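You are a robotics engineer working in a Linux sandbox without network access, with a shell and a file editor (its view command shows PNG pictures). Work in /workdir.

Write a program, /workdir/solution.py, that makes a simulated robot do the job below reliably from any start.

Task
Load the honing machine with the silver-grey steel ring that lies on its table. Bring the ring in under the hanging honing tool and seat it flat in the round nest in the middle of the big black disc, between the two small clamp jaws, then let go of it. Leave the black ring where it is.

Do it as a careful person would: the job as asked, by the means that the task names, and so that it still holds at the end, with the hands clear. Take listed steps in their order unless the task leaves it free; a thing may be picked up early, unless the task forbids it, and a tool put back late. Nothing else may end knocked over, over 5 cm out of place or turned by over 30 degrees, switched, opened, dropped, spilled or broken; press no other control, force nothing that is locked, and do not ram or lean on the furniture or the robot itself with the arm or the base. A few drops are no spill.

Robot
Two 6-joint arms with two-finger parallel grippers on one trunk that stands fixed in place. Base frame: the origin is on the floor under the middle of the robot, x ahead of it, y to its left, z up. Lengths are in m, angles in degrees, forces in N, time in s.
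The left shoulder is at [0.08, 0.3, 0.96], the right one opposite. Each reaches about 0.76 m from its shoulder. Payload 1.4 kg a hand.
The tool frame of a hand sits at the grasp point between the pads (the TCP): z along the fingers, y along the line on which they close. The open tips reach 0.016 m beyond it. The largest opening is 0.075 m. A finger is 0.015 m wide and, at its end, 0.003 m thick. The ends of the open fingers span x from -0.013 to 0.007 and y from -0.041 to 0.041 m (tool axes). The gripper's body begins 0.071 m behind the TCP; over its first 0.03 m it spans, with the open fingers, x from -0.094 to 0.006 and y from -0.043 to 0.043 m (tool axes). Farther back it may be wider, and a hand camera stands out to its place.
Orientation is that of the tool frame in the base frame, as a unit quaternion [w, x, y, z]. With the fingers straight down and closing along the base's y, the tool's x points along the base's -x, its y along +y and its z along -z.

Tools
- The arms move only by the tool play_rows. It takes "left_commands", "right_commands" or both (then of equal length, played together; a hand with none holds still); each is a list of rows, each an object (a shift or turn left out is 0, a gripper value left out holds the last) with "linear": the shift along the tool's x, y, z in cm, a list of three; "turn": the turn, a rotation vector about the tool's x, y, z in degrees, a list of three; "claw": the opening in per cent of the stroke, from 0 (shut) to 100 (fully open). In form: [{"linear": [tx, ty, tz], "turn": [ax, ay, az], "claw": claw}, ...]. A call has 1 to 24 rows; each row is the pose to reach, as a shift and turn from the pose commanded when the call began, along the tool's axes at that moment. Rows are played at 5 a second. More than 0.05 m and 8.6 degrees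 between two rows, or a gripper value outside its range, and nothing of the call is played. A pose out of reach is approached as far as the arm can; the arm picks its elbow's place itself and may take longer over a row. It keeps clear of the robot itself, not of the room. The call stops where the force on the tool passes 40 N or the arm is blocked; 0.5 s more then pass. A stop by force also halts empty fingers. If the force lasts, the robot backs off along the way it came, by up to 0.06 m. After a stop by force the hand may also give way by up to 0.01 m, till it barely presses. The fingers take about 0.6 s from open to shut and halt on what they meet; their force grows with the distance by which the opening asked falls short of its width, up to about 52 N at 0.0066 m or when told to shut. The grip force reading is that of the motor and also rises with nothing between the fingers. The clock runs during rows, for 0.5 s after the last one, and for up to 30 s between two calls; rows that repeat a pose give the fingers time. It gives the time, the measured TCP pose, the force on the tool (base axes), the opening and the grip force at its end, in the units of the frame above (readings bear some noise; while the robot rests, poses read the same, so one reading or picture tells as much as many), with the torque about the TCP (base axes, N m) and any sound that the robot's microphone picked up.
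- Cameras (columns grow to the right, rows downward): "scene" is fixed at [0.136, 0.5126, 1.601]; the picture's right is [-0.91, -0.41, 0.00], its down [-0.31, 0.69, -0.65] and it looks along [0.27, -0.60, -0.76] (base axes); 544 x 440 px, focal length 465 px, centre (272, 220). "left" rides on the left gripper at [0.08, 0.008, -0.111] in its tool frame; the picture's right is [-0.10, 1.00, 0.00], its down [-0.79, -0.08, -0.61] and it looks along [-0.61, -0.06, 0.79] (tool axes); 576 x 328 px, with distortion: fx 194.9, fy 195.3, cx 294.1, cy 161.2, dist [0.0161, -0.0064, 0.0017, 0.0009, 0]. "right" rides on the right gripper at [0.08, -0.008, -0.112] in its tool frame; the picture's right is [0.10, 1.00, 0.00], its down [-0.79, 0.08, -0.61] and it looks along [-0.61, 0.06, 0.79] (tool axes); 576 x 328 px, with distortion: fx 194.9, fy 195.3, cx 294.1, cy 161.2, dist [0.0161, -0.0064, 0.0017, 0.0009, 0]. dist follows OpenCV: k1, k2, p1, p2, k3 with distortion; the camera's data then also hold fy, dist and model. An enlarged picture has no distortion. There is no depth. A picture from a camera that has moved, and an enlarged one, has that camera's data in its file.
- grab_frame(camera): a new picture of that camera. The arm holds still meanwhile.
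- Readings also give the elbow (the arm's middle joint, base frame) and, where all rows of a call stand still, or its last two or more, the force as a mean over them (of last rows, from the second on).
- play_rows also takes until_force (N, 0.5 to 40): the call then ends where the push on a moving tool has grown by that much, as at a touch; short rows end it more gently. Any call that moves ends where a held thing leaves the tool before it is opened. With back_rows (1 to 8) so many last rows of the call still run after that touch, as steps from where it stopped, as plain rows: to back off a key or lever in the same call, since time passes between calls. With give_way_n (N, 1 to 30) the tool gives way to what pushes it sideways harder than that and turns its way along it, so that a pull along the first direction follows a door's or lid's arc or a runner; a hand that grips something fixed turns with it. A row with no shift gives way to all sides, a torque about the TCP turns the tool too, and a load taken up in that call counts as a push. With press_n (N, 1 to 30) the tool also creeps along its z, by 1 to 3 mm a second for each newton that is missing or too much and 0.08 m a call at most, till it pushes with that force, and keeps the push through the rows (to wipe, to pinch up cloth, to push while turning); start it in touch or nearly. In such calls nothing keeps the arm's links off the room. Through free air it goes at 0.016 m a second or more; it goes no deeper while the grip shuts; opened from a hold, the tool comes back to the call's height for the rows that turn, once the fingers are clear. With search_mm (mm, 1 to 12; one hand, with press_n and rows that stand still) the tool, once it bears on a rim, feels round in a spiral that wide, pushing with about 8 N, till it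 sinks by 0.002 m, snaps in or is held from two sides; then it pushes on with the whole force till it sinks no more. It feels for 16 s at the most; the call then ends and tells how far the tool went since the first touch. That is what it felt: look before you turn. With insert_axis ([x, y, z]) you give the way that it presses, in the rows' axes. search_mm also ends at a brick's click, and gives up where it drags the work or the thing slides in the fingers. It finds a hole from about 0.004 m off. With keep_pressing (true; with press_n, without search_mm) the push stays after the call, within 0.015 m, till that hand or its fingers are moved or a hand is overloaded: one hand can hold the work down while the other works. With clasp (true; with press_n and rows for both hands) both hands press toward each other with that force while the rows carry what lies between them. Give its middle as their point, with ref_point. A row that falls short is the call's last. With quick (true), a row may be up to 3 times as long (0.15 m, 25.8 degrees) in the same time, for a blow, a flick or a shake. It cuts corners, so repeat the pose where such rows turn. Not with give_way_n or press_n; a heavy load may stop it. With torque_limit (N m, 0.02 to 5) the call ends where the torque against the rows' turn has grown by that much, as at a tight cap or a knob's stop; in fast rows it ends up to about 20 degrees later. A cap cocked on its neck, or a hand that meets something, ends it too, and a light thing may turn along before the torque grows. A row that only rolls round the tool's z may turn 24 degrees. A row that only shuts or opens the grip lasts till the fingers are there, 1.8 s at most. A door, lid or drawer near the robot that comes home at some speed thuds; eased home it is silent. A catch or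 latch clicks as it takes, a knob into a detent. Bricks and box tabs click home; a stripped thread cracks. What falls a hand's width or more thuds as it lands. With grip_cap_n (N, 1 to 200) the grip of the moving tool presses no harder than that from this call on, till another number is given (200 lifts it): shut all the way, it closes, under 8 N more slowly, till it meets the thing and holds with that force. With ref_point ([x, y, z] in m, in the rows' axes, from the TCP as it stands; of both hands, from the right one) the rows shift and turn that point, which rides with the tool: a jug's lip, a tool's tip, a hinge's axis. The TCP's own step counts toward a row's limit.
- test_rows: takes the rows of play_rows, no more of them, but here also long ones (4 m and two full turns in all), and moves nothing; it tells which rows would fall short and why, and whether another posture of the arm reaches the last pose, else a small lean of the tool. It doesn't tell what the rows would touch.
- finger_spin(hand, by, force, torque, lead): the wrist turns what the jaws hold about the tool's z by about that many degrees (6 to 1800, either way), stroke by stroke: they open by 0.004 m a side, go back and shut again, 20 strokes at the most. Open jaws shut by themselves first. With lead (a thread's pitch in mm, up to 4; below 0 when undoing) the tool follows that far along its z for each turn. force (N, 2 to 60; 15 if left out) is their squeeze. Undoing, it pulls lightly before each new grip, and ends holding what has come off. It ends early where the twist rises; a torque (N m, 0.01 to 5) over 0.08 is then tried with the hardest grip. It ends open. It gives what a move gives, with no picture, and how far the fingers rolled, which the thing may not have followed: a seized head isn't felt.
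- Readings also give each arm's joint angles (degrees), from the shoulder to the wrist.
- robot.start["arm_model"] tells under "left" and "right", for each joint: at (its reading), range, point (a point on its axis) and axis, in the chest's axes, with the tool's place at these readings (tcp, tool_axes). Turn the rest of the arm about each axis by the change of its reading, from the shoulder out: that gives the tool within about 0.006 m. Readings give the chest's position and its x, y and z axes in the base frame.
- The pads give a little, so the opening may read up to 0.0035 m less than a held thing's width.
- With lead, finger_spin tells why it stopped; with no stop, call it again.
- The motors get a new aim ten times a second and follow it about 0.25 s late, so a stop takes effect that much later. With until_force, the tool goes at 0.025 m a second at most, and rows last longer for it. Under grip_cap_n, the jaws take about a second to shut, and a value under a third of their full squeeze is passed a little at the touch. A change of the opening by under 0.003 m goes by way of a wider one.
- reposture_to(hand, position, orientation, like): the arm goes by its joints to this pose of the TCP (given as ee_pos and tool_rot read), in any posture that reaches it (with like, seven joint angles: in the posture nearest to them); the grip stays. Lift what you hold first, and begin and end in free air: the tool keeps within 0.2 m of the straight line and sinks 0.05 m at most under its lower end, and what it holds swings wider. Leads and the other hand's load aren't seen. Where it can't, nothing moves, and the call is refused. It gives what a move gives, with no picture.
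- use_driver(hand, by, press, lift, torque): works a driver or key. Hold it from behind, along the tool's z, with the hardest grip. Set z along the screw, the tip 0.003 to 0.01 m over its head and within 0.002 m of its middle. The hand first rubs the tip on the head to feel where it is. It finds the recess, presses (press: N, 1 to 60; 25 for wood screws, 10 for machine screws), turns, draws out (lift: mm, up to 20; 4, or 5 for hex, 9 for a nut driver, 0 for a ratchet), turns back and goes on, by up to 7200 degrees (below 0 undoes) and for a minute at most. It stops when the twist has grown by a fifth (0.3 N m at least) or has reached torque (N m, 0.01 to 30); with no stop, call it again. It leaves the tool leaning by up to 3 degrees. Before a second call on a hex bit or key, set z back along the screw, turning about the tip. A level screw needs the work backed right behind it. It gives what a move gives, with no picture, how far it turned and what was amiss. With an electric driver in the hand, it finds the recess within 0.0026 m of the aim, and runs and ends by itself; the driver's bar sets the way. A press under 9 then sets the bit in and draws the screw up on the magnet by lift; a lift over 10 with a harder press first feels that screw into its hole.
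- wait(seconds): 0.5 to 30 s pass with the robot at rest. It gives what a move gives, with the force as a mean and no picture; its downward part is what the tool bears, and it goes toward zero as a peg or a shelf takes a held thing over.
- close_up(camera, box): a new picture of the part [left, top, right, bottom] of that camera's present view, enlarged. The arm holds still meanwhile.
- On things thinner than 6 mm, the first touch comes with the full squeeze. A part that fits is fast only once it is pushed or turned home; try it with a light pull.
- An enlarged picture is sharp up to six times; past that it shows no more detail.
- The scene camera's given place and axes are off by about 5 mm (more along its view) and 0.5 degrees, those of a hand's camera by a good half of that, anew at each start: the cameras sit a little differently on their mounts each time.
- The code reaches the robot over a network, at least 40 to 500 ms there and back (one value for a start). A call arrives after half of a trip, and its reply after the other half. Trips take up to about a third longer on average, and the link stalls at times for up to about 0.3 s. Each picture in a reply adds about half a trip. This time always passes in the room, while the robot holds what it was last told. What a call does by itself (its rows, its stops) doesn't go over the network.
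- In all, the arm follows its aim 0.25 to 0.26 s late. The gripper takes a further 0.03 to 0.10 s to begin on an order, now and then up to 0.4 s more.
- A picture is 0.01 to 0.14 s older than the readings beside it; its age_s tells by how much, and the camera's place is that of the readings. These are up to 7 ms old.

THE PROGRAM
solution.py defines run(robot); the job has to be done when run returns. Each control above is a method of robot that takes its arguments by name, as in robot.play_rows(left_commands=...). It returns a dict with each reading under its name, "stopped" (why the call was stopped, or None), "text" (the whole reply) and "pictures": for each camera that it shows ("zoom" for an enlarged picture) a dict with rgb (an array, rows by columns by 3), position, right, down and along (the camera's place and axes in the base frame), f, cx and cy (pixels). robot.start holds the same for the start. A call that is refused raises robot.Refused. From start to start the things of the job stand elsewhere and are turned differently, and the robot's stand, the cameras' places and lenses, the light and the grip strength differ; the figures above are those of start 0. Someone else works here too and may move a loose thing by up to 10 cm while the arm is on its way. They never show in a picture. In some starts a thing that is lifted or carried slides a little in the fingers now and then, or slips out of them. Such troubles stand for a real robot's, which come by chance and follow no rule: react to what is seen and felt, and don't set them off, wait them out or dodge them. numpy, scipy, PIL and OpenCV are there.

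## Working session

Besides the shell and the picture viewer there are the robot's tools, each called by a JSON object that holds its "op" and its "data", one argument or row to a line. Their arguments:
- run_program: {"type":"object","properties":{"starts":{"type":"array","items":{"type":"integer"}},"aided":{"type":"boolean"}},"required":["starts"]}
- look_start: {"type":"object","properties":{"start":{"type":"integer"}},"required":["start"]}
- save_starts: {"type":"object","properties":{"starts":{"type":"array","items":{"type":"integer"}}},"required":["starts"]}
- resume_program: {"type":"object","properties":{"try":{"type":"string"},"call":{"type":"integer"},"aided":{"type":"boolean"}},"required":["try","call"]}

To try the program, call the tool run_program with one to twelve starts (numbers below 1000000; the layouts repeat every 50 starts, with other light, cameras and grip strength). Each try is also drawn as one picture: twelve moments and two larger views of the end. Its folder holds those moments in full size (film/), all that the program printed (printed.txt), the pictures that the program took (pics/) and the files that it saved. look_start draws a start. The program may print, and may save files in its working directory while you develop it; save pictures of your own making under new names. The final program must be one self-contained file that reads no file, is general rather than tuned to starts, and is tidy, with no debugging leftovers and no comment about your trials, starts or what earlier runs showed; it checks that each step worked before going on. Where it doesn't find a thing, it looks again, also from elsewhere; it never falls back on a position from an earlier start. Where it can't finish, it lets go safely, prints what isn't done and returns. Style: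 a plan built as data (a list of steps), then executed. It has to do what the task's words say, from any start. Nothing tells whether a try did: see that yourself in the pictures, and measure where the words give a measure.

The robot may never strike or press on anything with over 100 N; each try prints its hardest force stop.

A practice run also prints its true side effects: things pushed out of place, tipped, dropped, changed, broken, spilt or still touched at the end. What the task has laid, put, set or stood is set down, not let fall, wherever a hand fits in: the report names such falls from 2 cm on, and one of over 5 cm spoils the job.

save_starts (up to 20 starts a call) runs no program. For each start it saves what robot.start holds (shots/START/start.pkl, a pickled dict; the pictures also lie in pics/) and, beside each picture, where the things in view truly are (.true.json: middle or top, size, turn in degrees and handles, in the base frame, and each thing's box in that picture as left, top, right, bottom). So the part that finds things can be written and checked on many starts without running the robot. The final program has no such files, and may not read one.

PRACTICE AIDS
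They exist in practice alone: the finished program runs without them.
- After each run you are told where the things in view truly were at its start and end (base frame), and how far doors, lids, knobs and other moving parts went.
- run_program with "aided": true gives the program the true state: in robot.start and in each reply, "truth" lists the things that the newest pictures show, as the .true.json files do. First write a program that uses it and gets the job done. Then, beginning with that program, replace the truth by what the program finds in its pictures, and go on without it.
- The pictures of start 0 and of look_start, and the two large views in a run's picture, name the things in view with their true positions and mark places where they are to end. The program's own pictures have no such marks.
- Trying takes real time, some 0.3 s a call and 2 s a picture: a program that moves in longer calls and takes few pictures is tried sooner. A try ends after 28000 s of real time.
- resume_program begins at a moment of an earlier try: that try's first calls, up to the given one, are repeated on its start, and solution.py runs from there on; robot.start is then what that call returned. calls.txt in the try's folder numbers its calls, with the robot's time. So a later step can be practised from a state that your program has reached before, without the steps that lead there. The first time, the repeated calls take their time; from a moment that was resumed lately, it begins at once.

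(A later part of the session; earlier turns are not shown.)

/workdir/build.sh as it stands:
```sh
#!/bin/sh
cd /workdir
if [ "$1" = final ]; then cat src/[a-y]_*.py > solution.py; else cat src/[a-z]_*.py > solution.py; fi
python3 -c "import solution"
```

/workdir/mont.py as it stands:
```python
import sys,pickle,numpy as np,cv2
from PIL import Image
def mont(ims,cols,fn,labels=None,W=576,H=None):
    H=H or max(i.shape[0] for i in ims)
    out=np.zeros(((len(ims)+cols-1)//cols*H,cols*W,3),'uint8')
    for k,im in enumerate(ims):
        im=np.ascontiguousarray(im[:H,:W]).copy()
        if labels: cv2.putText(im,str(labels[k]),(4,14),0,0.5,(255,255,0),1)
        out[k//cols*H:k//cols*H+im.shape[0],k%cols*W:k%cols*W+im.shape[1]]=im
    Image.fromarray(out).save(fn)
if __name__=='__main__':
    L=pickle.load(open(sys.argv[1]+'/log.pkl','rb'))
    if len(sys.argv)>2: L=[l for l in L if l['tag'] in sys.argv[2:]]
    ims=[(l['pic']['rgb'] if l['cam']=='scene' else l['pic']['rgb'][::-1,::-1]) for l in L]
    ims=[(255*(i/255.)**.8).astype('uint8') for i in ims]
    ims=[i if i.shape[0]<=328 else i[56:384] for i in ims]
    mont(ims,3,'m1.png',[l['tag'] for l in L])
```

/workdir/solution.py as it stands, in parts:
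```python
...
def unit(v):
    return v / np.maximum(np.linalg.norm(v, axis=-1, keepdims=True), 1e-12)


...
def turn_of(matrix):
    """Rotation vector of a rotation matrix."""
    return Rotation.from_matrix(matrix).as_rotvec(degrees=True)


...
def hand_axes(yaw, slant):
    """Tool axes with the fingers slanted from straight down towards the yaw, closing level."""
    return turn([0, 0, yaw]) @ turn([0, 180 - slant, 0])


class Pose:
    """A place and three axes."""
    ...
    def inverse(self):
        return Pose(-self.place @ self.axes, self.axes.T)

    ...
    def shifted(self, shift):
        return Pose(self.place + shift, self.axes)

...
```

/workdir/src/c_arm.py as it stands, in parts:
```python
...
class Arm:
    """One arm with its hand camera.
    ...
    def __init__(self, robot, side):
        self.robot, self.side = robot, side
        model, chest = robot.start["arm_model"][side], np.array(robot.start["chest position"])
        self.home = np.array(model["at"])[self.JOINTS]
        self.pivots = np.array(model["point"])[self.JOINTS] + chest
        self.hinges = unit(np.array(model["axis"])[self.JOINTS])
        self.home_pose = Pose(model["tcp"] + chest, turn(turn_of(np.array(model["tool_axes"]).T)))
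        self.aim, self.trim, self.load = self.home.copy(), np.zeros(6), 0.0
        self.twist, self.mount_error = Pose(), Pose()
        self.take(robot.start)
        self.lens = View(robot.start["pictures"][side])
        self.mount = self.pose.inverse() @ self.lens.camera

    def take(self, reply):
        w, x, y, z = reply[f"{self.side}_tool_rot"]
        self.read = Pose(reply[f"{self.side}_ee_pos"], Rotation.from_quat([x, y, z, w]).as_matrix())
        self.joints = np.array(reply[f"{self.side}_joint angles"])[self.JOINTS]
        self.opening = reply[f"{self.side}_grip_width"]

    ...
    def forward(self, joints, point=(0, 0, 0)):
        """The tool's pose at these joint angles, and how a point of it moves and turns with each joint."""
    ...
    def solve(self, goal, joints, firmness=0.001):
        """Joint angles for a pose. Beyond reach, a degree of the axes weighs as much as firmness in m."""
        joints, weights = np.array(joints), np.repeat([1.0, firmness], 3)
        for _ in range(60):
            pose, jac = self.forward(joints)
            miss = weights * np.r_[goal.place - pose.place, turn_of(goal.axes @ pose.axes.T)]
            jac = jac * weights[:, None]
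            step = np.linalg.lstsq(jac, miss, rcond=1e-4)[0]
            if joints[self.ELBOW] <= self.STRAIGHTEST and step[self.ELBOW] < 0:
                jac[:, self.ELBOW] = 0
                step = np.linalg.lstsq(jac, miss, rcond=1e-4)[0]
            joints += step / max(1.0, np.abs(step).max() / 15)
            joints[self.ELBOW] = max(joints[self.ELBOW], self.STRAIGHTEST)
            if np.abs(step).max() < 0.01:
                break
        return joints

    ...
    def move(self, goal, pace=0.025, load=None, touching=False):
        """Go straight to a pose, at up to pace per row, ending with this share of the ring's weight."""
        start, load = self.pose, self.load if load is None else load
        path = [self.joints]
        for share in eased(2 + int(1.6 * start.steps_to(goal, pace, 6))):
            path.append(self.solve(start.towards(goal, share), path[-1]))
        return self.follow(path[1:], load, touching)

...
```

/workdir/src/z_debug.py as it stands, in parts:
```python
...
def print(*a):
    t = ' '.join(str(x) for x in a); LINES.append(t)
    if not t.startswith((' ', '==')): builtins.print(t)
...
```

```bash
cd /workdir; ./build.sh final; grep -v "      fit\|brightness" runs/021_start0/debug.txt | sed -n 12,90p | cut -c1-300; python3 - <<'E'
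import pickle,glob
s=pickle.load(open(glob.glob('shots/0/start.pkl')[0],'rb'))
print(s['arm_model'])
E
```

```text
    #15 t35.4 miss [ -23.    55.2 -107.9] hand [-293.7  -64.   -44.3] [25.5 52.9  7.6] ask [-9. -9.  9. -9. -9. -9.] got [-9.  -1.8  9.  -9.  -9.  -9. ] lag [ -3.5 -15.3 -11.7  18.3  10.7  -4. ] elb 153.7 w 74.0 L0.0 TRUE ring [-214.  -90.  -30.] tilt 0
line up with the ring: the ring is no longer where it was
== free the hand t 35.4 call 16
      STOPPED stopped in row 3 (right hand): the force on the tool passed its limit at 43 N (the readings are from after the stop); the commanded pose is now the measured one | 
    #17 t36.8 miss [-11.    6.7 -25.5] hand [-301.2  -61.3  -49.6] [26.6 53.1  8.9] ask [ 0.  -3.5  0.   0.   0.   0. ] got [ 0.3  0.5  1.8 -2.8 -1.3  0.6] lag [-0. -0.  0.  0.  0.  0.] elb 155.5 w 75.1 L0.0 TRUE ring [-214.  -90.  -30.] tilt 0
free the hand: the arm was stopped (stopped in row 3 (right hand): the force on the tool passed its limit at 43 N (the readings are from after the stop); the commanded pose is now the measured one)
== free the hand t 36.8 call 17
    #18 t39.9 miss [-6.9 -3.8 -9. ] hand [-298.3  -64.5  -37.8] [25.9 54.5  8.5] ask [ 0.  -3.6  0.   0.   0.   0. ] got [-0.1 -3.1  0.1  1.8  1.   0. ] lag [-0.  -1.4 -0.4 -1.5 -0.8 -0.2] elb 155.6 w 75.1 L0.0 TRUE ring [-214.  -90.  -30.] tilt 0
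    #19 t44.2 miss [ 3.1 -1.2  6.2] hand [-343.8  -93.9   91.2] [25.3 56.9  7.5] ask [ 1.  -9.  -9.   9.   0.8  0.6] got [ 2.3 -9.  -9.   9.   3.5  0.8] lag [-1.1  0.1 -1.1  1.7 -2.5 -0. ] elb 145.1 w 75.1 L0.0 TRUE ring [-214.  -90.  -30.] tilt 0
== look over the table t 44.2 call 19
    #20 t46.8 miss [ 0.4 -3.6  1.4] hand [-277.6  -42.6  101.4] [ 7.4 38.8 -1. ] ask [ 4.9  9.  -9.   9.   9.   9. ] got [ 5.1  9.  -9.   9.   9.   9. ] lag [-0.1  0.8 -0.6  0.8 -1.4  0.1] elb 105.1 w 75.1 L0.0 TRUE ring [-214.  -90.  -30.] tilt 0
== line up with the ring t 46.8 call 22
    #23 t50.8 miss [ 2.7 -3.3  5.3] hand [-240.  -100.    68.9] [15.4 63.5 -0.7] ask [-9.  -9.   9.  -9.  -6.7 -9. ] got [-9.  -9.   9.  -9.  -5.6 -9. ] lag [-0.4 -0.2  0.2  0.9 -1.7  0.1] elb 141.0 w 75.1 L0.0 TRUE ring [-214.  -90.  -30.] tilt 0
    #25 t52.9 miss [ 2.8 -4.4  3.1] hand [-225.6  -97.1   44.4] [15.1 64.6 -0.5] ask [-0.6  7.7  1.7 -9.  -1.4 -0.1] got [-0.7  7.8  1.7 -9.  -0.3 -0.4] lag [-0.2  0.6  0.2  1.  -1.6  0.2] elb 142.7 w 75.1 L0.0 TRUE ring [-214.  -90.  -30.] tilt 0
    grip [16.1 63.4  0. ] [-213.8  -89.7  -18.7] ring [-215.5  -90.1  -30.2] [-1.2 -0.8] TRUE ring [-214.  -90.  -30.] tilt 0
== grip the ring t 52.9 call 26
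    #27 t55.9 miss [ 3.9 -4.6  3.8] hand [-219.6  -95.5   -2.8] [15.  64.4 -0.4] ask [-0.2  9.   4.2 -9.  -1.4  0.2] got [-0.4  9.   3.8 -9.  -0.2  0. ] lag [-0.1  0.5  0.6  0.6 -1.7  0.7] elb 146.5 w 75.1 L0.0 TRUE ring [-214.  -90.  -30.] tilt 0
    #28 t57.3 miss [ 1.1 -2.8  1.2] hand [-222.9  -95.    -5.4] [15.4 64.  -0.5] ask [ 0.2 -0.2  0.4  0.8 -1.2  0.2] got [ 0.2  0.   0.5  0.  -0.3  0. ] lag [ 0.3 -0.2  0.3  1.7 -1.4  0.7] elb 147.0 w 75.1 L0.0 TRUE ring [-214.  -90.  -30.] tilt 0
    #29 t58.6 miss [ 1.1 -2.4  2.4] hand [-223.1  -94.7   -4.2] [15.4 64.1 -0.5] ask [ 0.  -0.2 -0.1  0.8 -0.9  0.2] got [ 0.1 -0.3  0.   0.2  0.1  0. ] lag [ 0.2 -0.4 -0.1  1.5 -1.5  0.7] elb 147.0 w 75.1 L0.0 TRUE ring [-214.  -90.  -30.] tilt 0
    #30 t60.0 miss [ 1.4 -3.7  1.9] hand [-222.3  -95.7   -4.7] [15.4 63.9 -0.5] ask [-0.1  0.1 -0.1  0.6 -1.   0.2] got [-0.3  0.1 -0.2  0.4 -0.2 -0.1] lag [ 0.1  0.2 -0.3  1.1 -1.3  0.8] elb 146.8 w 75.1 L0.0 TRUE ring [-214.  -90.  -30.] tilt 0
== lift the ring t 61.6 call 31
    #32 t63.4 miss [ 0.1 -2.4  1. ] hand [-221.1  -96.5   -2.8] [14.9 64.2 -0.9] ask [0. 0. 0. 0. 0. 0.] got [ 0.  -0.1  0.  -0.1  0.7 -0.2] lag [ 0.   0.2 -0.1  0.6 -1.   0.5] elb 146.7 w 59.7 L0.9 TRUE ring [-212.  -95.  -30.] tilt 1
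    #33 t65.6 miss [ 1.2 -2.   4. ] hand [-219.1  -97.8   41.2] [14.2 65.2 -1.1] ask [ 0.  -7.7 -4.4  9.   0.1  0.1] got [ 0.  -8.1 -4.2  9.   1.  -0.1] lag [ 0.1 -0.1 -0.7  1.7 -0.9  0.7] elb 142.5 w 59.7 L1.0 TRUE ring [-210.  -97.   14.] tilt 1
== check the hold t 65.6 call 33
    held tip [ 4.8 -0.2 14.4] [-0. 63.  0.] cost 0.18 reach 30.0 seat [ 0.1 -1.  10. ]
== bring the ring before the nest t 65.6 call 34
    #35 t70.1 miss [ 2.1 -4.7  4.7] hand [-97.7  -4.4  53.3] [ 8.1 64.3 -0.7] ask [ 4.   9.  -9.   9.   7.2  6.8] got [ 3.8  9.  -9.   9.   8.2  6. ] lag [ 0.5  1.1 -0.6  2.  -0.9  1.4] elb 100.0 w 59.7 L1.0 TRUE ring [-88.  -3.  25.] tilt 0
    SEEN ring [-87.3  -4.3  24.7] tilt [-0.9  1.1] tip [ 5.2 -0.  14.4] [-0.  62.5  0. ] TRUE ring [-88.  -3.  25.] tilt 0
    held tip [ 5.2 -0.  14.4] [-0.  62.5  0. ] cost 0.21 reach 30.0 seat [ 0.1 -1.  10. ]
== bring the ring under the tool t 70.1 call 36
    #37 t74.5 miss [ 1.8 -4.2  6.9] hand [-2.3 -3.7 52.4] [ 9.8 66.  -0.1] ask [-6.   9.  -9.   3.  -7.3 -3.3] got [-6.2  9.  -9.   3.3 -6.8 -4.2] lag [ 0.1  1.3  0.2  0.6 -1.1  0.7] elb 77.1 w 59.7 L1.0 TRUE ring [ 3.  0. 25.] tilt 3
== centre the ring over the nest t 74.5 call 37
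    SEEN ring [ 3.7  0.4 25.5] tilt [-2.5 -0.2] tip [ 5.7 -0.  14.3] [-0.  63.1  0. ] TRUE ring [ 3.  0. 25.] tilt 3
    #39 t77.2 miss [ 0.1 -2.6  1. ] hand [-5.1 -3.2 48.9] [10.  64.8 -0.9] ask [ 0.   0.   0.   1.2 -0.5  0. ] got [-0.1  0.   0.   0.9  0.  -0.5] lag [ 0.2  0.5  0.2  1.1 -1.1  0.7] elb 77.1 w 59.7 L1.0 TRUE ring [ 2. -2. 23.] tilt 2
    SEEN ring [ 1.6 -2.2 22.7] tilt [-1.8  0.7] tip [ 5.9  0.1 14.3] [-0.  63.1  0. ] TRUE ring [ 2. -2. 23.] tilt 2
    #41 t79.4 miss [-0.1 -2.5  1.1] hand [-5.  -2.9 49. ] [10.1 64.8 -1.2] ask [ 0.   0.   0.   0.2 -0.9  0. ] got [ 0.  -0.1  0.1  0.  -0.2 -0.3] lag [ 0.1  0.5  0.1  1.1 -1.3  0.6] elb 77.2 w 59.7 L1.0 TRUE ring [ 2. -2. 23.] tilt 2
    SEEN ring [ 1.5 -2.3 22.7] tilt [-2.   0.9] tip [ 6.   0.1 14.2] [-0. 63.  0.] TRUE ring [ 2. -2. 23.] tilt 2
    #43 t81.7 miss [-0.6 -2.6 -0.3] hand [-5.4 -2.6 48.4] [10.6 64.6 -1.3] ask [ 0.  0.  0.  0. -1.  0.] got [-0.1  0.1 -0.1  0.2 -0.3 -0.2] lag [ 0.2  0.3  0.2  0.2 -1.2  0.5] elb 77.1 w 59.7 L1.0 TRUE ring [ 1. -2. 22.] tilt 1
    SEEN ring [ 1.1 -2.4 22. ] tilt [-1.5  1.1] tip [ 6.   0.2 14.3] [-0.  63.3  0. ] TRUE ring [ 1. -2. 22.] tilt 1
    #45 t84.0 miss [-0.4 -2.4  0.8] hand [-5.2 -3.1 48.4] [10.8 64.6 -1.5] ask [ 0.   0.   0.   0.  -0.9  0. ] got [ 0.   0.   0.   0.  -0.1 -0.3] lag [ 0.1  0.3  0.2  0.2 -1.4  0.6] elb 77.1 w 59.7 L1.0 TRUE ring [ 1. -2. 22.] tilt 2
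    SEEN ring [ 1.3 -2.5 22.1] tilt [-1.5  1.2] tip [ 6.   0.3 14.3] [-0.  63.3  0. ] TRUE ring [ 2. -2. 22.] tilt 2
    #47 t86.2 miss [-0.3 -2.6  0.9] hand [-5.  -2.6 48.5] [11.1 64.5 -1.7] ask [ 0.  0.  0.  0. -1.  0.] got [ 0.   0.   0.   0.  -0.3 -0.3] lag [ 0.1  0.3  0.2  0.2 -1.3  0.6] elb 77.1 w 59.7 L1.0 TRUE ring [ 2. -2. 22.] tilt 2
    SEEN ring [ 1.3 -2.4 22.3] tilt [-1.6  1.3] tip [ 6.   0.3 14.3] [-0.  63.2  0. ] TRUE ring [ 2. -2. 22.] tilt 2
    #49 t88.5 miss [-0.3 -2.6  1.1] hand [-5.3 -2.1 48.6] [11.4 64.5 -1.8] ask [ 0.   0.   0.   0.  -0.9  0. ] got [ 0.  -0.1  0.   0.  -0.2 -0.3] lag [ 0.1  0.4  0.2  0.2 -1.3  0.6] elb 77.1 w 59.7 L1.0 TRUE ring [ 2. -2. 22.] tilt 2
    SEEN ring [ 1.4 -2.4 22.3] tilt [-1.6  1.5] tip [ 6.   0.3 14.6] [-0.  63.2  0. ] TRUE ring [ 2. -2. 22.] tilt 2
    #51 t90.7 miss [ 0.1 -3.1  0. ] hand [-4.7 -2.4 48.8] [11.6 64.5 -1.9] ask [ 0.  0.  0.  0. -1.  0.] got [ 0.   0.  -0.1  0.  -0.1 -0.2] lag [ 0.1  0.4  0.3  0.2 -1.4  0.5] elb 77.0 w 59.7 L1.0 TRUE ring [ 2. -2. 23.] tilt 2
    SEEN ring [ 1.7 -2.3 22.5] tilt [-1.7  1.6] tip [ 6.3  0.3 14.2] [-0.  63.2  0. ] TRUE ring [ 2. -2. 23.] tilt 2
    #53 t93.0 miss [ 0.1 -3.3 -0.3] hand [-4.8 -2.5 48.2] [11.9 64.3 -2.3] ask [ 0.   0.   0.   0.3 -1.   0. ] got [-0.1  0.   0.   0.1 -0.3 -0.4] lag [ 0.2  0.4  0.2  1.  -1.3  0.7] elb 77.0 w 59.7 L1.0 TRUE ring [ 1. -2. 22.] tilt 2
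    SEEN ring [ 1.1 -2.4 22. ] tilt [-1.4  2. ] tip [ 6.3  0.2 14.4] [-0.  63.3  0. ] TRUE ring [ 1. -2. 22.] tilt 2
    #55 t95.2 miss [-0.2 -2.5 -0.5] hand [-4.8 -2.4 48.7] [12.1 64.4 -2.4] ask [ 0.   0.   0.   0.  -0.9  0. ] got [ 0.   0.   0.   0.  -0.1 -0.2] lag [ 0.1  0.4  0.2  0.4 -1.4  0.5] elb 77.0 w 59.7 L1.0 TRUE ring [ 1. -2. 22.] tilt 2
    SEEN ring [ 1.3 -2.  22.3] tilt [-1.7  2.1] tip [ 6.5  0.1 14.3] [-0.  63.2  0. ] TRUE ring [ 1. -2. 22.] tilt 2
    #57 t97.5 miss [-0.1 -2.5 -0.4] hand [-4.7 -2.1 48.7] [12.5 64.3 -2.5] ask [ 0.   0.   0.   0.  -0.8  0. ] got [-0.1  0.   0.   0.  -0.3 -0.3] lag [ 0.2  0.4  0.2  0.3 -1.1  0.6] elb 77.0 w 59.7 L1.0 TRUE ring [ 1. -1. 22.] tilt 2
== lower the ring into the nest t 97.5 call 57
    #58 t100.1 miss [ 2.  -2.7 10.7] hand [-3.1 -4.7 35.6] [12.  63.4 -3.3] ask [0.  2.3 0.  0.  0.  0. ] got [-0.1  1.5 -0.1 -0.4  0.6 -0.3] lag [ 0.2  2.1  0.3  0.8 -0.8  0.5] elb 76.9 w 59.7 L1.0 TRUE ring [ 3. -5. 10.] tilt 2
    SEEN ring [ 2.7 -5.3  9.6] tilt [-1.   3.2] tip [ 6.3  0.1 14.6] [-0.  63.2  0. ] TRUE ring [ 3. -5. 10.] tilt 2
lower the ring into the nest: the ring has not gone into the nest
== centre the ring over the nest t 100.1 call 59
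    SEEN ring [ 2.7 -5.3  9.7] tilt [-1.1  3.1] tip [ 6.3  0.  14.5] [-0.  63.1  0. ] TRUE ring [ 3. -5. 10.] tilt 2
    #61 t103.0 miss [-0.3 -2.7  0.1] hand [-5.  -3.  45.8] [13.3 63.7 -2.9] ask [ 0.  -1.2  0.   0.7 -2.   0. ] got [ 0.  -1.1 -0.1  0.8 -1.3 -0.4] lag [ 0.1 -0.5  0.3  0.8 -1.3  0.6] elb 76.8 w 59.7 L1.0 TRUE ring [ 1. -2. 18.] tilt 2
    SEEN ring [ 0.9 -2.9 18.4] tilt [-1.1  2.8] tip [ 6.2  0.  14.3] [-0.  63.2  0. ] TRUE ring [ 1. -2. 18.] tilt 2
    #63 t105.5 miss [-0.4 -2.6 -0. ] hand [-5.3 -2.1 44.2] [13.6 63.6 -3.2] ask [ 0.  0.  0.  0. -1.  0.] got [ 0.   0.   0.   0.1 -0.3 -0.3] lag [ 0.1  0.3  0.2  0.2 -1.3  0.5] elb 76.8 w 59.7 L1.0 TRUE ring [ 1. -2. 18.] tilt 2
    SEEN ring [ 0.9 -2.7 18.1] tilt [-1.   3.1] tip [ 6.3  0.1 14.3] [-0.  63.4  0. ] TRUE ring [ 1. -2. 18.] tilt 2
    #65 t107.8 miss [-0.1 -3.   0.5] hand [-5.  -2.4 44.6] [13.9 63.5 -3.2] ask [ 0.  0.  0.  0. -1.  0.] got [-0.1  0.   0.   0.  -0.2 -0.2] lag [ 0.2  0.3  0.2  0.2 -1.3  0.5] elb 76.8 w 59.7 L1.0 TRUE ring [ 1. -2. 18.] tilt 2
    SEEN ring [ 0.8 -2.3 18.2] tilt [-1.  3.] tip [ 6.2  0.2 14.2] [-0.  63.3  0. ] TRUE ring [ 1. -2. 18.] tilt 2
    #67 t110.1 miss [-0.  -2.5  0.5] hand [-4.9 -2.6 44.5] [14.1 63.6 -3.3] ask [ 0.   0.   0.   0.  -0.8  0. ] got [-0.1  0.   0.   0.  -0.2 -0.2] lag [ 0.2  0.4  0.2  0.2 -1.2  0.5] elb 76.8 w 59.7 L1.0 TRUE ring [ 1. -2. 18.] tilt 2
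    SEEN ring [ 1.  -2.4 18.4] tilt [-1.4  3.1] tip [ 6.1  0.3 14.1] [-0. 63.  0.] TRUE ring [ 1. -2. 18.] tilt 2
    #69 t112.4 miss [ 0.1 -2.7  0.5] hand [-4.6 -2.6 44.6] [14.3 63.6 -3.3] ask [ 0.   0.   0.   0.  -0.9  0. ] got [-0.1  0.  -0.1  0.  -0.2 -0.2] lag [ 0.3  0.4  0.3  0.2 -1.3  0.4] elb 76.7 w 59.7 L1.0 TRUE ring [ 2. -2. 18.] tilt 2
    SEEN ring [ 1.6 -3.1 18.4] tilt [-1.4  3.1] tip [ 6.2  0.3 14.1] [-0.  62.9  0. ] TRUE ring [ 2. -2. 18.] tilt 2
    #71 t114.9 miss [-0.4 -2.5 -0. ] hand [-5.2 -2.7 43.8] [14.7 63.2 -3.7] ask [ 0.   0.   0.   0.2 -1.2  0. ] got [ 0.   0.   0.   0.2 -0.3 -0.4] lag [ 0.1  0.4  0.3  0.8 -1.5  0.6] elb 76.7 w 59.7 L1.0 TRUE ring [ 1. -3. 18.] tilt 3
    SEEN ring [ 1.1 -3.4 17.7] tilt [-1.   3.5] tip [ 6.2  0.4 14.3] [-0.  63.2  0. ] TRUE ring [ 1. -3. 18.] tilt 3
    #73 t117.3 miss [ 0.3 -3.   1.1] hand [-4.1 -2.4 45.3] [15.2 63.6 -3.8] ask [ 0.   0.   0.   0.  -1.2  0. ] got [ 0.   0.   0.  -0.3 -0.4 -0.4] lag [ 0.1  0.4  0.3  0.6 -1.4  0.6] elb 76.7 w 59.7 L1.0 TRUE ring [ 2. -2. 19.] tilt 3
    SEEN ring [ 2.1 -3.  18.8] tilt [-1.7  3.4] tip [ 6.1  0.2 14.2] [-0.  62.8  0. ] TRUE ring [ 2. -2. 19.] tilt 3
    #75 t119.8 miss [-0.4 -3.4 -0. ] hand [-5.2 -2.6 43.5] [15.7 63.1 -3.9] ask [ 0.   0.   0.   0.4 -1.2  0. ] got [-0.1  0.   0.   0.4 -0.4 -0.2] lag [ 0.2  0.4  0.3  0.8 -1.4  0.4] elb 76.7 w 59.7 L1.0 TRUE ring [ 1. -2. 17.] tilt 3
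    SEEN ring [ 0.8 -2.8 17.4] tilt [-1.2  3.7] tip [ 6.3  0.1 14. ] [-0. 63.  0.] TRUE ring [ 1. -2. 17.] tilt 3
    #77 t122.1 miss [ 0.3 -2.2  1. ] hand [-4.5 -1.9 44.4] [15.9 63.4 -3.9] ask [ 0.   0.   0.   0.  -0.9  0. ] got [ 0.   0.   0.  -0.2 -0.3 -0.3] lag [ 0.1  0.4  0.3  0.6 -1.2  0.5] elb 76.7 w 59.7 L1.0 TRUE ring [ 1. -1. 18.] tilt 3
    SEEN ring [ 1.1 -1.8 18.3] tilt [-1.7  3.6] tip [ 6.2 -0.  14. ] [-0.  62.7  0. ] TRUE ring [ 1. -1. 18.] tilt 3
    #79 t124.4 miss [ 0.5 -2.3  1.4] hand [-4.2 -1.4 45.5] [16.1 63.5 -3.9] ask [ 0.   0.   0.   0.  -0.7  0. ] got [-0.1  0.   0.  -0.3 -0.2 -0.1] lag [ 0.2  0.4  0.3  0.7 -1.1  0.4] elb 76.7 w 59.7 L1.0 TRUE ring [ 2. -1. 19.] tilt 3
== lower the ring into the nest t 124.4 call 79
    #80 t127.0 miss [ 1.  -2.7 11.5] hand [-3.2 -4.4 35.3] [15.7 62.8 -4.6] ask [0. 2. 0. 0. 0. 0.] got [-0.1  1.  -0.1  0.   0.5 -0.4] lag [ 0.2  2.2  0.4  0.4 -0.7  0.6] elb 76.6 w 59.7 L1.0 TRUE ring [ 3. -4. 10.] tilt 4
{'left': {'at': [-0.24, 7.74, 0.0, 118.11, 53.8, 90.35, -0.19], 'range': [[-148.0, 173.0], [-88.0, 118.0], [0.0, 0.0], [2.0, 175.0], [-88.0, 88.0], [2.0, 178.0], [-118.0, 118.0]], 'point': [[0.06, 0.3, -0.0409], [0.08, 0.3001, 0.0], [0.08, 0.3001, 0.0], [0.1156, 0.3002, 0.2616], [0.3493, 0.3012, 0.1668], [0.3892, 0.3014, 0.093], [0.35, 0.3014, 0.0575]], 'axis': [[0.0, 0.0, -1.0], [-0.0042, 1.0, 0.0], [0.0, 0.0, 0.0], [-0.0042, 1.0, 0.0], [-0.0042, 1.0, 0.0], [1.0, 0.0042, 0.0061], [-0.0061, -0.0061, 1.0]], 'slides': [False, False, False, False, False, False, False], 'tcp': [0.3068, 0.3022, -0.0738], 'tool_axes': [[-1.0, -0.001, -0.0061], [-0.001, 1.0, 0.0061], [0.0061, 0.0061, -1.0]]}, 'right': {'at': [-0.27, 26.66, 0.0, 93.27, 59.98, 89.69, -0.31], 'range': [[-148.0, 173.0], [-88.0, 118.0], [0.0, 0.0], [2.0, 175.0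], [-88.0, 88.0], [2.0, 178.0], [-118.0, 118.0]], 'point': [[0.06, -0.3, -0.0409], [0.08, -0.3001, 0.0], [0.08, -0.3001, 0.0], [0.1985, -0.3006, 0.2359], [0.4407, -0.3017, 0.1657], [0.4803, -0.302, 0.0918], [0.4409, -0.3016, 0.0564]], 'axis': [[0.0, 0.0, 1.0], [0.0046, 1.0, 0.0], [0.0, 0.0, 0.0], [0.0046, 1.0, 0.0], [0.0046, 1.0, 0.0], [-1.0, 0.0046, -0.0016], [0.0017, 0.0054, -1.0]], 'slides': [False, False, False, False, False, False, False], 'tcp': [0.3971, -0.3009, -0.0747], 'tool_axes': [[-1.0, -0.0008, -0.0017], [-0.0008, 1.0, 0.0054], [0.0017, 0.0054, -1.0]]}}
```

{"op": "run_program", "data": {
  "starts": [101,104,113,122]
}}

```text
start 101: the program ran to its end; ended at 56 s after 33 calls; force stops 0; side effects: none; picture: runs/022_start101/film.png
truly, at the start (base frame, m): raw ring middle [0.439, -0.102, 0.871], turned -89.0 degrees; honing nest top [0.63, -0.03, 0.89], turned -90.0 degrees; master ring middle [0.46, 0.128, 0.871], turned -90.0 degrees; clamp jaw middle [0.63, -0.099, 0.909], slid to -0.0 (shut 0.0, open 0.022); clamp jaw middle [0.63, 0.039, 0.909], slid to -0.0 (shut 0.0, open 0.022)
truly, at the end (base frame, m): raw ring middle [0.629, -0.03, 0.901], turned -95.0 degrees; honing nest top [0.63, -0.03, 0.89], turned -90.0 degrees; master ring middle [0.46, 0.128, 0.871], turned -90.0 degrees; clamp jaw middle [0.63, -0.099, 0.909], slid to -0.0 (shut 0.0, open 0.022); clamp jaw middle [0.63, 0.039, 0.909], slid to -0.0 (shut 0.0, open 0.022); honing mandrel middle [0.63, -0.03, 1.196], turned to 0.0 degrees (shut 0.0, open 360.0)
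truly, parts that move: clamp jaw slides from 0 (shut) to 22 (open) mm: -0 at the start, -0 to -0 on the way, -0 at the end; honing mandrel turns from 0 (shut) to 360 (open) degrees: 0 at the start, 0 to 0 on the way, 0 at the end
Done: the ring lies flat in the nest.

start 104: the program ran to its end; ended at 54 s after 31 calls; force stops 0; side effects: none; picture: runs/022_start104/film.png
truly, at the start (base frame, m): raw ring middle [0.426, -0.125, 0.871], turned 7.0 degrees; honing nest top [0.63, -0.03, 0.89], turned -90.0 degrees; master ring middle [0.46, 0.116, 0.871], turned -90.0 degrees; clamp jaw middle [0.63, -0.099, 0.909], slid to -0.0 (shut 0.0, open 0.022); clamp jaw middle [0.63, 0.039, 0.909], slid to -0.0 (shut 0.0, open 0.022)
truly, at the end (base frame, m): raw ring middle [0.629, -0.031, 0.901], turned -2.0 degrees; honing nest top [0.63, -0.03, 0.89], turned -90.0 degrees; master ring middle [0.46, 0.116, 0.871], turned -90.0 degrees; clamp jaw middle [0.63, -0.099, 0.909], slid to -0.0 (shut 0.0, open 0.022); clamp jaw middle [0.63, 0.039, 0.909], slid to -0.0 (shut 0.0, open 0.022); honing mandrel middle [0.63, -0.03, 1.196], turned to 0.0 degrees (shut 0.0, open 360.0)
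truly, parts that move: clamp jaw slides from 0 (shut) to 22 (open) mm: -0 at the start, -0 to -0 on the way, -0 at the end; honing mandrel turns from 0 (shut) to 360 (open) degrees: 0 at the start, 0 to 0 on the way, 0 at the end
Done: the ring lies flat in the nest.

start 113: the program ran to its end; ended at 57 s after 33 calls; force stops 0; side effects: none; picture: runs/022_start113/film.png
truly, at the start (base frame, m): raw ring middle [0.515, -0.027, 0.871], turned 62.0 degrees; honing nest top [0.73, 0.02, 0.89], turned -90.0 degrees; master ring middle [0.533, 0.137, 0.871], turned -90.0 degrees; clamp jaw middle [0.73, 0.089, 0.909], slid to -0.0 (shut 0.0, open 0.022); clamp jaw middle [0.73, -0.049, 0.909], slid to -0.0 (shut 0.0, open 0.022)
truly, at the end (base frame, m): raw ring middle [0.729, 0.021, 0.901], turned 54.0 degrees; honing nest top [0.73, 0.02, 0.89], turned -90.0 degrees; master ring middle [0.533, 0.137, 0.871], turned -90.0 degrees; clamp jaw middle [0.73, 0.089, 0.909], slid to -0.0 (shut 0.0, open 0.022); clamp jaw middle [0.73, -0.049, 0.909], slid to -0.0 (shut 0.0, open 0.022); honing mandrel middle [0.73, 0.02, 1.196], turned to 0.0 degrees (shut 0.0, open 360.0)
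truly, parts that move: clamp jaw slides from 0 (shut) to 22 (open) mm: -0 at the start, -0 to -0 on the way, -0 at the end; honing mandrel turns from 0 (shut) to 360 (open) degrees: 0 at the start, 0 to 0 on the way, 0 at the end
Done: the ring lies flat in the nest.

start 122: the program ran to its end; ended at 60 s after 33 calls; force stops 0; side effects: none; picture: runs/022_start122/film.png
truly, at the start (base frame, m): raw ring middle [0.469, -0.068, 0.871], turned -141.0 degrees; honing nest top [0.68, 0.02, 0.89], turned -90.0 degrees; master ring middle [0.51, 0.17, 0.871], turned -90.0 degrees; clamp jaw middle [0.68, 0.089, 0.909], slid to -0.0 (shut 0.0, open 0.022); clamp jaw middle [0.68, -0.049, 0.909], slid to -0.0 (shut 0.0, open 0.022)
truly, at the end (base frame, m): raw ring middle [0.68, 0.02, 0.901], turned -118.0 degrees; honing nest top [0.68, 0.02, 0.89], turned -90.0 degrees; master ring middle [0.51, 0.17, 0.871], turned -90.0 degrees; clamp jaw middle [0.68, 0.089, 0.909], slid to -0.0 (shut 0.0, open 0.022); clamp jaw middle [0.68, -0.049, 0.909], slid to -0.0 (shut 0.0, open 0.022); honing mandrel middle [0.68, 0.02, 1.196], turned to 0.0 degrees (shut 0.0, open 360.0)
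truly, parts that move: clamp jaw slides from 0 (shut) to 22 (open) mm: -0 at the start, -0 to -0 on the way, -0 at the end; honing mandrel turns from 0 (shut) to 360 (open) degrees: 0 at the start, 0 to 0 on the way, 0 at the end
Done: the ring lies flat in the nest.
```

```bash
cd /workdir; python3 - <<'E'
import pickle,glob,numpy as np
np.set_printoptions(precision=1,suppress=True,linewidth=200)
Q=[];S=[]
for f in glob.glob('runs/01[6-9]_*/moves.pkl')+glob.glob('runs/020_*/moves.pkl')+glob.glob('runs/021_*/moves.pkl'):
    if '021_start0/' in f or '021_start12/' in f: continue
    for m in pickle.load(open(f,'rb')): Q.append(m['goal']); S.append((f,m['step']))
Q=np.array(Q); print(len(Q)); print(Q.min(0)); print(Q.max(0))
for i in np.argsort(Q[:,3])[:6]: print(Q[i],S[i])
for i in np.argsort(-Q[:,2])[:3]: print(Q[i],S[i])
E
cat dev.py | head -60
```

```text
1250
[ -0.4 -29.2  22.2 -46.8  88.4  -1.6]
[ 53.8  75.  150.9  81.8 138.1  38.8]
[ 41.1  38.1 114.9 -46.8 129.5  15.7] ('runs/016_start11/moves.pkl', 'lift the ring')
[ 41.2  38.  114.9 -46.6 129.4  15.7] ('runs/016_start11/moves.pkl', 'grip the ring')
[ 44.9  29.8 124.  -43.  128.8  14.5] ('runs/020_start2/moves.pkl', 'lift the ring')
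[ 45.1  29.6 123.7 -42.2 129.1  14.7] ('runs/020_start2/moves.pkl', 'grip the ring')
[ 41.1  31.8 113.5 -39.1 129.5  15.6] ('runs/016_start11/moves.pkl', 'lift the ring')
[ 28.9   1.1 150.8 -37.9  98.    9.8] ('runs/021_start4/moves.pkl', 'lift the ring')
[ 28.7   0.9 150.9 -37.6  97.9   9.4] ('runs/021_start4/moves.pkl', 'grip the ring')
[ 29.    0.6 150.9 -37.1  98.4   9.8] ('runs/020_start4/moves.pkl', 'lift the ring')
[ 29.1   0.8 150.9 -37.2  98.7  10. ] ('runs/020_start4/moves.pkl', 'grip the ring')
import pickle,json,sys,time,glob
from mont import mont
for f in sorted(glob.glob('/workdir/src/[a-y]_*.py')): exec(compile(open(f).read(),f,'exec'))
np.set_printoptions(precision=2,suppress=True,linewidth=200)
def tr(truth,name):
    t=[t for t in truth if t['name']==name][0]; return np.array(t.get('centre',t.get('top')))
def draw(view,items,flip=False,S=1,rgb=None):
    im=(255*((view.grey[...,None].repeat(3,2) if rgb is None else rgb)/255.)**.7).astype('uint8')
    if S!=1: im=cv2.resize(im,None,fx=S,fy=S,interpolation=cv2.INTER_CUBIC)
    im=np.ascontiguousarray(im)
    for k,(part,pose) in enumerate(items):
        a,b=part.edges(pose.inward(view.camera.place))
        for u in view.project(pose.outward((a+b)/2)):
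            u=np.round((u+.5)*S-.5).astype(int)
            if 0<=u[0]<im.shape[1] and 0<=u[1]<im.shape[0]: im[u[1]:u[1]+2,u[0]:u[0]+2]=[(255,0,0),(0,255,0),(255,0,255)][k%3]
    return im[::-1,::-1] if flip else im
def logs(run,starts,tags):
    for s in starts:
        for l in pickle.load(open(f'runs/{run}_start{s}/log.pkl','rb')):
            if l['tag'] in tags: yield s,l
def tilt(p): return np.degrees(p.axes[:2,2])
```

```bash
cd /workdir; cp solution.py good_v2.py; cp -r src src_v2; python3 - <<'E'
import re
p='src/c_arm.py'; s=open(p).read()
s=s.replace('''        self.hinges = unit(np.array(model["axis"])[self.JOINTS])
''','''        self.hinges = unit(np.array(model["axis"])[self.JOINTS])
        self.least, self.most = (np.array(model["range"])[self.JOINTS] + [3, -3]).T
        self.least[self.ELBOW] = self.STRAIGHTEST
''')
s=s.replace('''            if joints[self.ELBOW] <= self.STRAIGHTEST and step[self.ELBOW] < 0:
                jac[:, self.ELBOW] = 0
                step = np.linalg.lstsq(jac, miss, rcond=1e-4)[0]
            joints += step / max(1.0, np.abs(step).max() / 15)
            joints[self.ELBOW] = max(joints[self.ELBOW], self.STRAIGHTEST)
''','''            free = np.where(step < 0, joints > self.least, joints < self.most)
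            step = np.linalg.lstsq(jac * free, miss, rcond=1e-4)[0]
            joints = (joints + step / max(1.0, np.abs(step).max() / 15)).clip(self.least, self.most)
''')
open(p,'w').write(s)
E
cat src/[a-c]_*.py > solution.py; cat >> solution.py <<'E'

np.set_printoptions(precision=2, suppress=True, linewidth=200)
def run(robot):
    arm = Arm(robot, 'right')
    def show(tag):
        print(tag, 'joints', arm.joints, 'lag', arm.aim - arm.joints, 'model-read', 1000*(arm.forward(arm.joints)[0].place - arm.pose.place), turn_of(arm.forward(arm.joints)[0].axes @ arm.pose.axes.T))
    goal = Pose([0.40, -0.1, 1.0], hand_axes(10, 38))
    arm.move(goal); show('lookout')
    # put the command out of step
    r = robot.play_rows(right_commands=[{"linear": [0.5, 1.0, 0], "turn": [2, 2, 0]}] * 3); arm.take(r); show('offset')
    pose = arm.forward(arm.aim)[0] @ arm.twist.inverse()
    like = np.insert(arm.aim, 2, 0)
    t0 = r['t']
    r = robot.reposture_to(hand='right', position=pose.place.tolist(), orientation=np.roll(Rotation.from_matrix(pose.axes).as_quat(), 1).tolist(), like=like.tolist())
    print(r['text'][:400], r['t'] - t0); arm.take(r); show('resync')
    for d in ([0.02, 0, 0], [0, 0.03, 0.0], [0, 0, 0.03], [0, -0.03, 0]):
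        arm.move(goal.shifted(d)); show('move'); print('   miss', 1000 * (arm.pose.place - goal.place - d))
    # out of reach
    r = robot.play_rows(right_commands=[{"linear": [0, 0, -4.0 * k], "turn": [0, 0, 0]} for k in range(1, 12)])
    print(r['stopped'], '|', r['text'][:600]); print(list(r.keys()))
E
python3 -c "import solution"
```

```text
(no output)
```

{"op": "run_program", "data": {
  "starts": [0],
  "aided": true
}}

```text
start 0: the program ran to its end; ended at 15 s after 8 calls; force stops 0; side effects: none; picture: runs/023_start0/film.png
truly, at the start (base frame, m): raw ring middle [0.416, -0.12, 0.871], turned -159.0 degrees; honing nest top [0.63, -0.03, 0.89], turned -90.0 degrees; master ring middle [0.46, 0.12, 0.871], turned -90.0 degrees; clamp jaw middle [0.63, -0.099, 0.909], slid to -0.0 (shut 0.0, open 0.022); clamp jaw middle [0.63, 0.039, 0.909], slid to -0.0 (shut 0.0, open 0.022)
truly, at the end (base frame, m): raw ring middle [0.416, -0.12, 0.871], turned -159.0 degrees; honing nest top [0.63, -0.03, 0.89], turned -90.0 degrees; master ring middle [0.46, 0.12, 0.871], turned -90.0 degrees; honing mandrel middle [0.63, -0.03, 1.196], turned to 0.0 degrees (shut 0.0, open 360.0); clamp jaw middle [0.63, 0.039, 0.909], slid to -0.0 (shut 0.0, open 0.022)
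truly, parts that move: clamp jaw slides from 0 (shut) to 22 (open) mm: -0 at the start, -0 to -0 on the way, -0 at the end; honing mandrel turns from 0 (shut) to 360 (open) degrees: 0 at the start, 0 to 0 on the way, 0 at the end
5  0.87] [-0.   -0.09 -0.14]
offset joints [ 36.9   4.7  98.3  42.6 107.3  22.3] lag [-2.13 -1.81  2.54 -3.48 -2.12 -2.16] model-read [-0.12 -0.25  0.29] [-0.05 -0.01 -0.03]
t: 6.2
left_ee_pos: [0.3068, 0.3021, 0.8863]
left_tool_rot: [0.004, -0.001, 1.0, 0.003]
left_wrist_force: [-0.5, -0.4, 0.2]
left_torque: [0.01, 0.02, 0.03]
left_grip_width: 0.0749
left_gripper_force: 0.1
left_joint angles: [-0.3, 7.7, 0.0, 118.1, 53.8, 90.4, -0.2]
left_elbow: [0.1149, 0.2978, 1.2234]
right_ee_pos: [0.4025, -0.096, 1.0063]
right_tool_rot: [0.333, -0.079, 0.939, 0.033]
right_wrist_f 0.7999999999999998
resync joints [ 34.9   3.6 100.3  39.6 105.2  20.4] lag [-0.13 -0.71  0.54 -0.48 -0.02 -0.26] model-read [ 0.04 -0.14  0.51] [ 0.03 -0.03 -0.14]
move joints [ 32.8   7.5  97.8  39.3 103.8  18.5] lag [-0.27  0.56 -0.67  0.09 -0.32 -0.59] model-read [ 0.39 -0.29  0.51] [ 0.08 -0.07 -0.03]
   miss [-0.8  1.  -4.2]
move joints [ 38.6   8.   96.9  41.4 107.1  23. ] lag [ 0.24  0.52 -0.78  0.53  0.46  0.49] model-read [-0.12  0.27 -0.18] [ 0.04 -0.03  0.11]
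   miss [-1.3 -1.5 -3.7]
move joints [ 34.5   3.5  93.8  47.2 104.7  19.8] lag [-0.15 -0.5  -0.2  -0.04 -0.14 -0.32] model-read [ 0.01 -0.04  0.05] [-0.05  0.02  0.01]
   miss [-1.5 -1.   3.7]
move joints [ 30.   -0.2 105.1  38.5 102.   16.2] lag [-0.11 -0.53  0.6  -0.71 -0.01 -0.46] model-read [ 0.07 -0.22  0.54] [ 0.04 -0.05  0.  ]
   miss [0.3 0.7 1.4]
None | t: 14.9
left_ee_pos: [0.3068, 0.3021, 0.8863]
left_tool_rot: [0.004, -0.001, 1.0, 0.003]
left_wrist_force: [-0.1, 1.0, 0.6]
left_torque: [-0.01, 0.0, -0.02]
left_grip_width: 0.0749
left_gripper_force: 0.0
left_joint angles: [-0.3, 7.7, 0.0, 118.1, 53.8, 90.4, -0.2]
left_elbow: [0.1149, 0.2978, 1.2234]
right_ee_pos: [0.2597, -0.156, 1.18]
right_tool_rot: [0.336, -0.084, 0.937, 0.037]
right_wrist_force: [1.3, -0.6, 0.1]
right_torque: [0.05, 0.03, 0.11]
right_grip_width: 0.0751
right_gripper_force: 0.1
right_joint angles: [44.9, -12.4, 0.0, 70.8, 87.0, 110.6, 28.2]
right_elbow: [0.0343, -0.3226, 
['stopped', 'text', 't', 'left_ee_pos', 'left_tool_rot', 'left_wrist_force', 'left_torque', 'left_grip_width', 'left_gripper_force', 'left_joint angles', 'left_elbow', 'right_ee_pos', 'right_tool_rot', 'right_wrist_force', 'right_torque', 'right_grip_width', 'right_gripper_force', 'right_joint angles', 'right_elbow', 'right hand out of reach, approached as far as the arm can', "right joints allow a turn about the tool's z of", 'chest position', 'chest axes', 'truth', 'pictures']
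```

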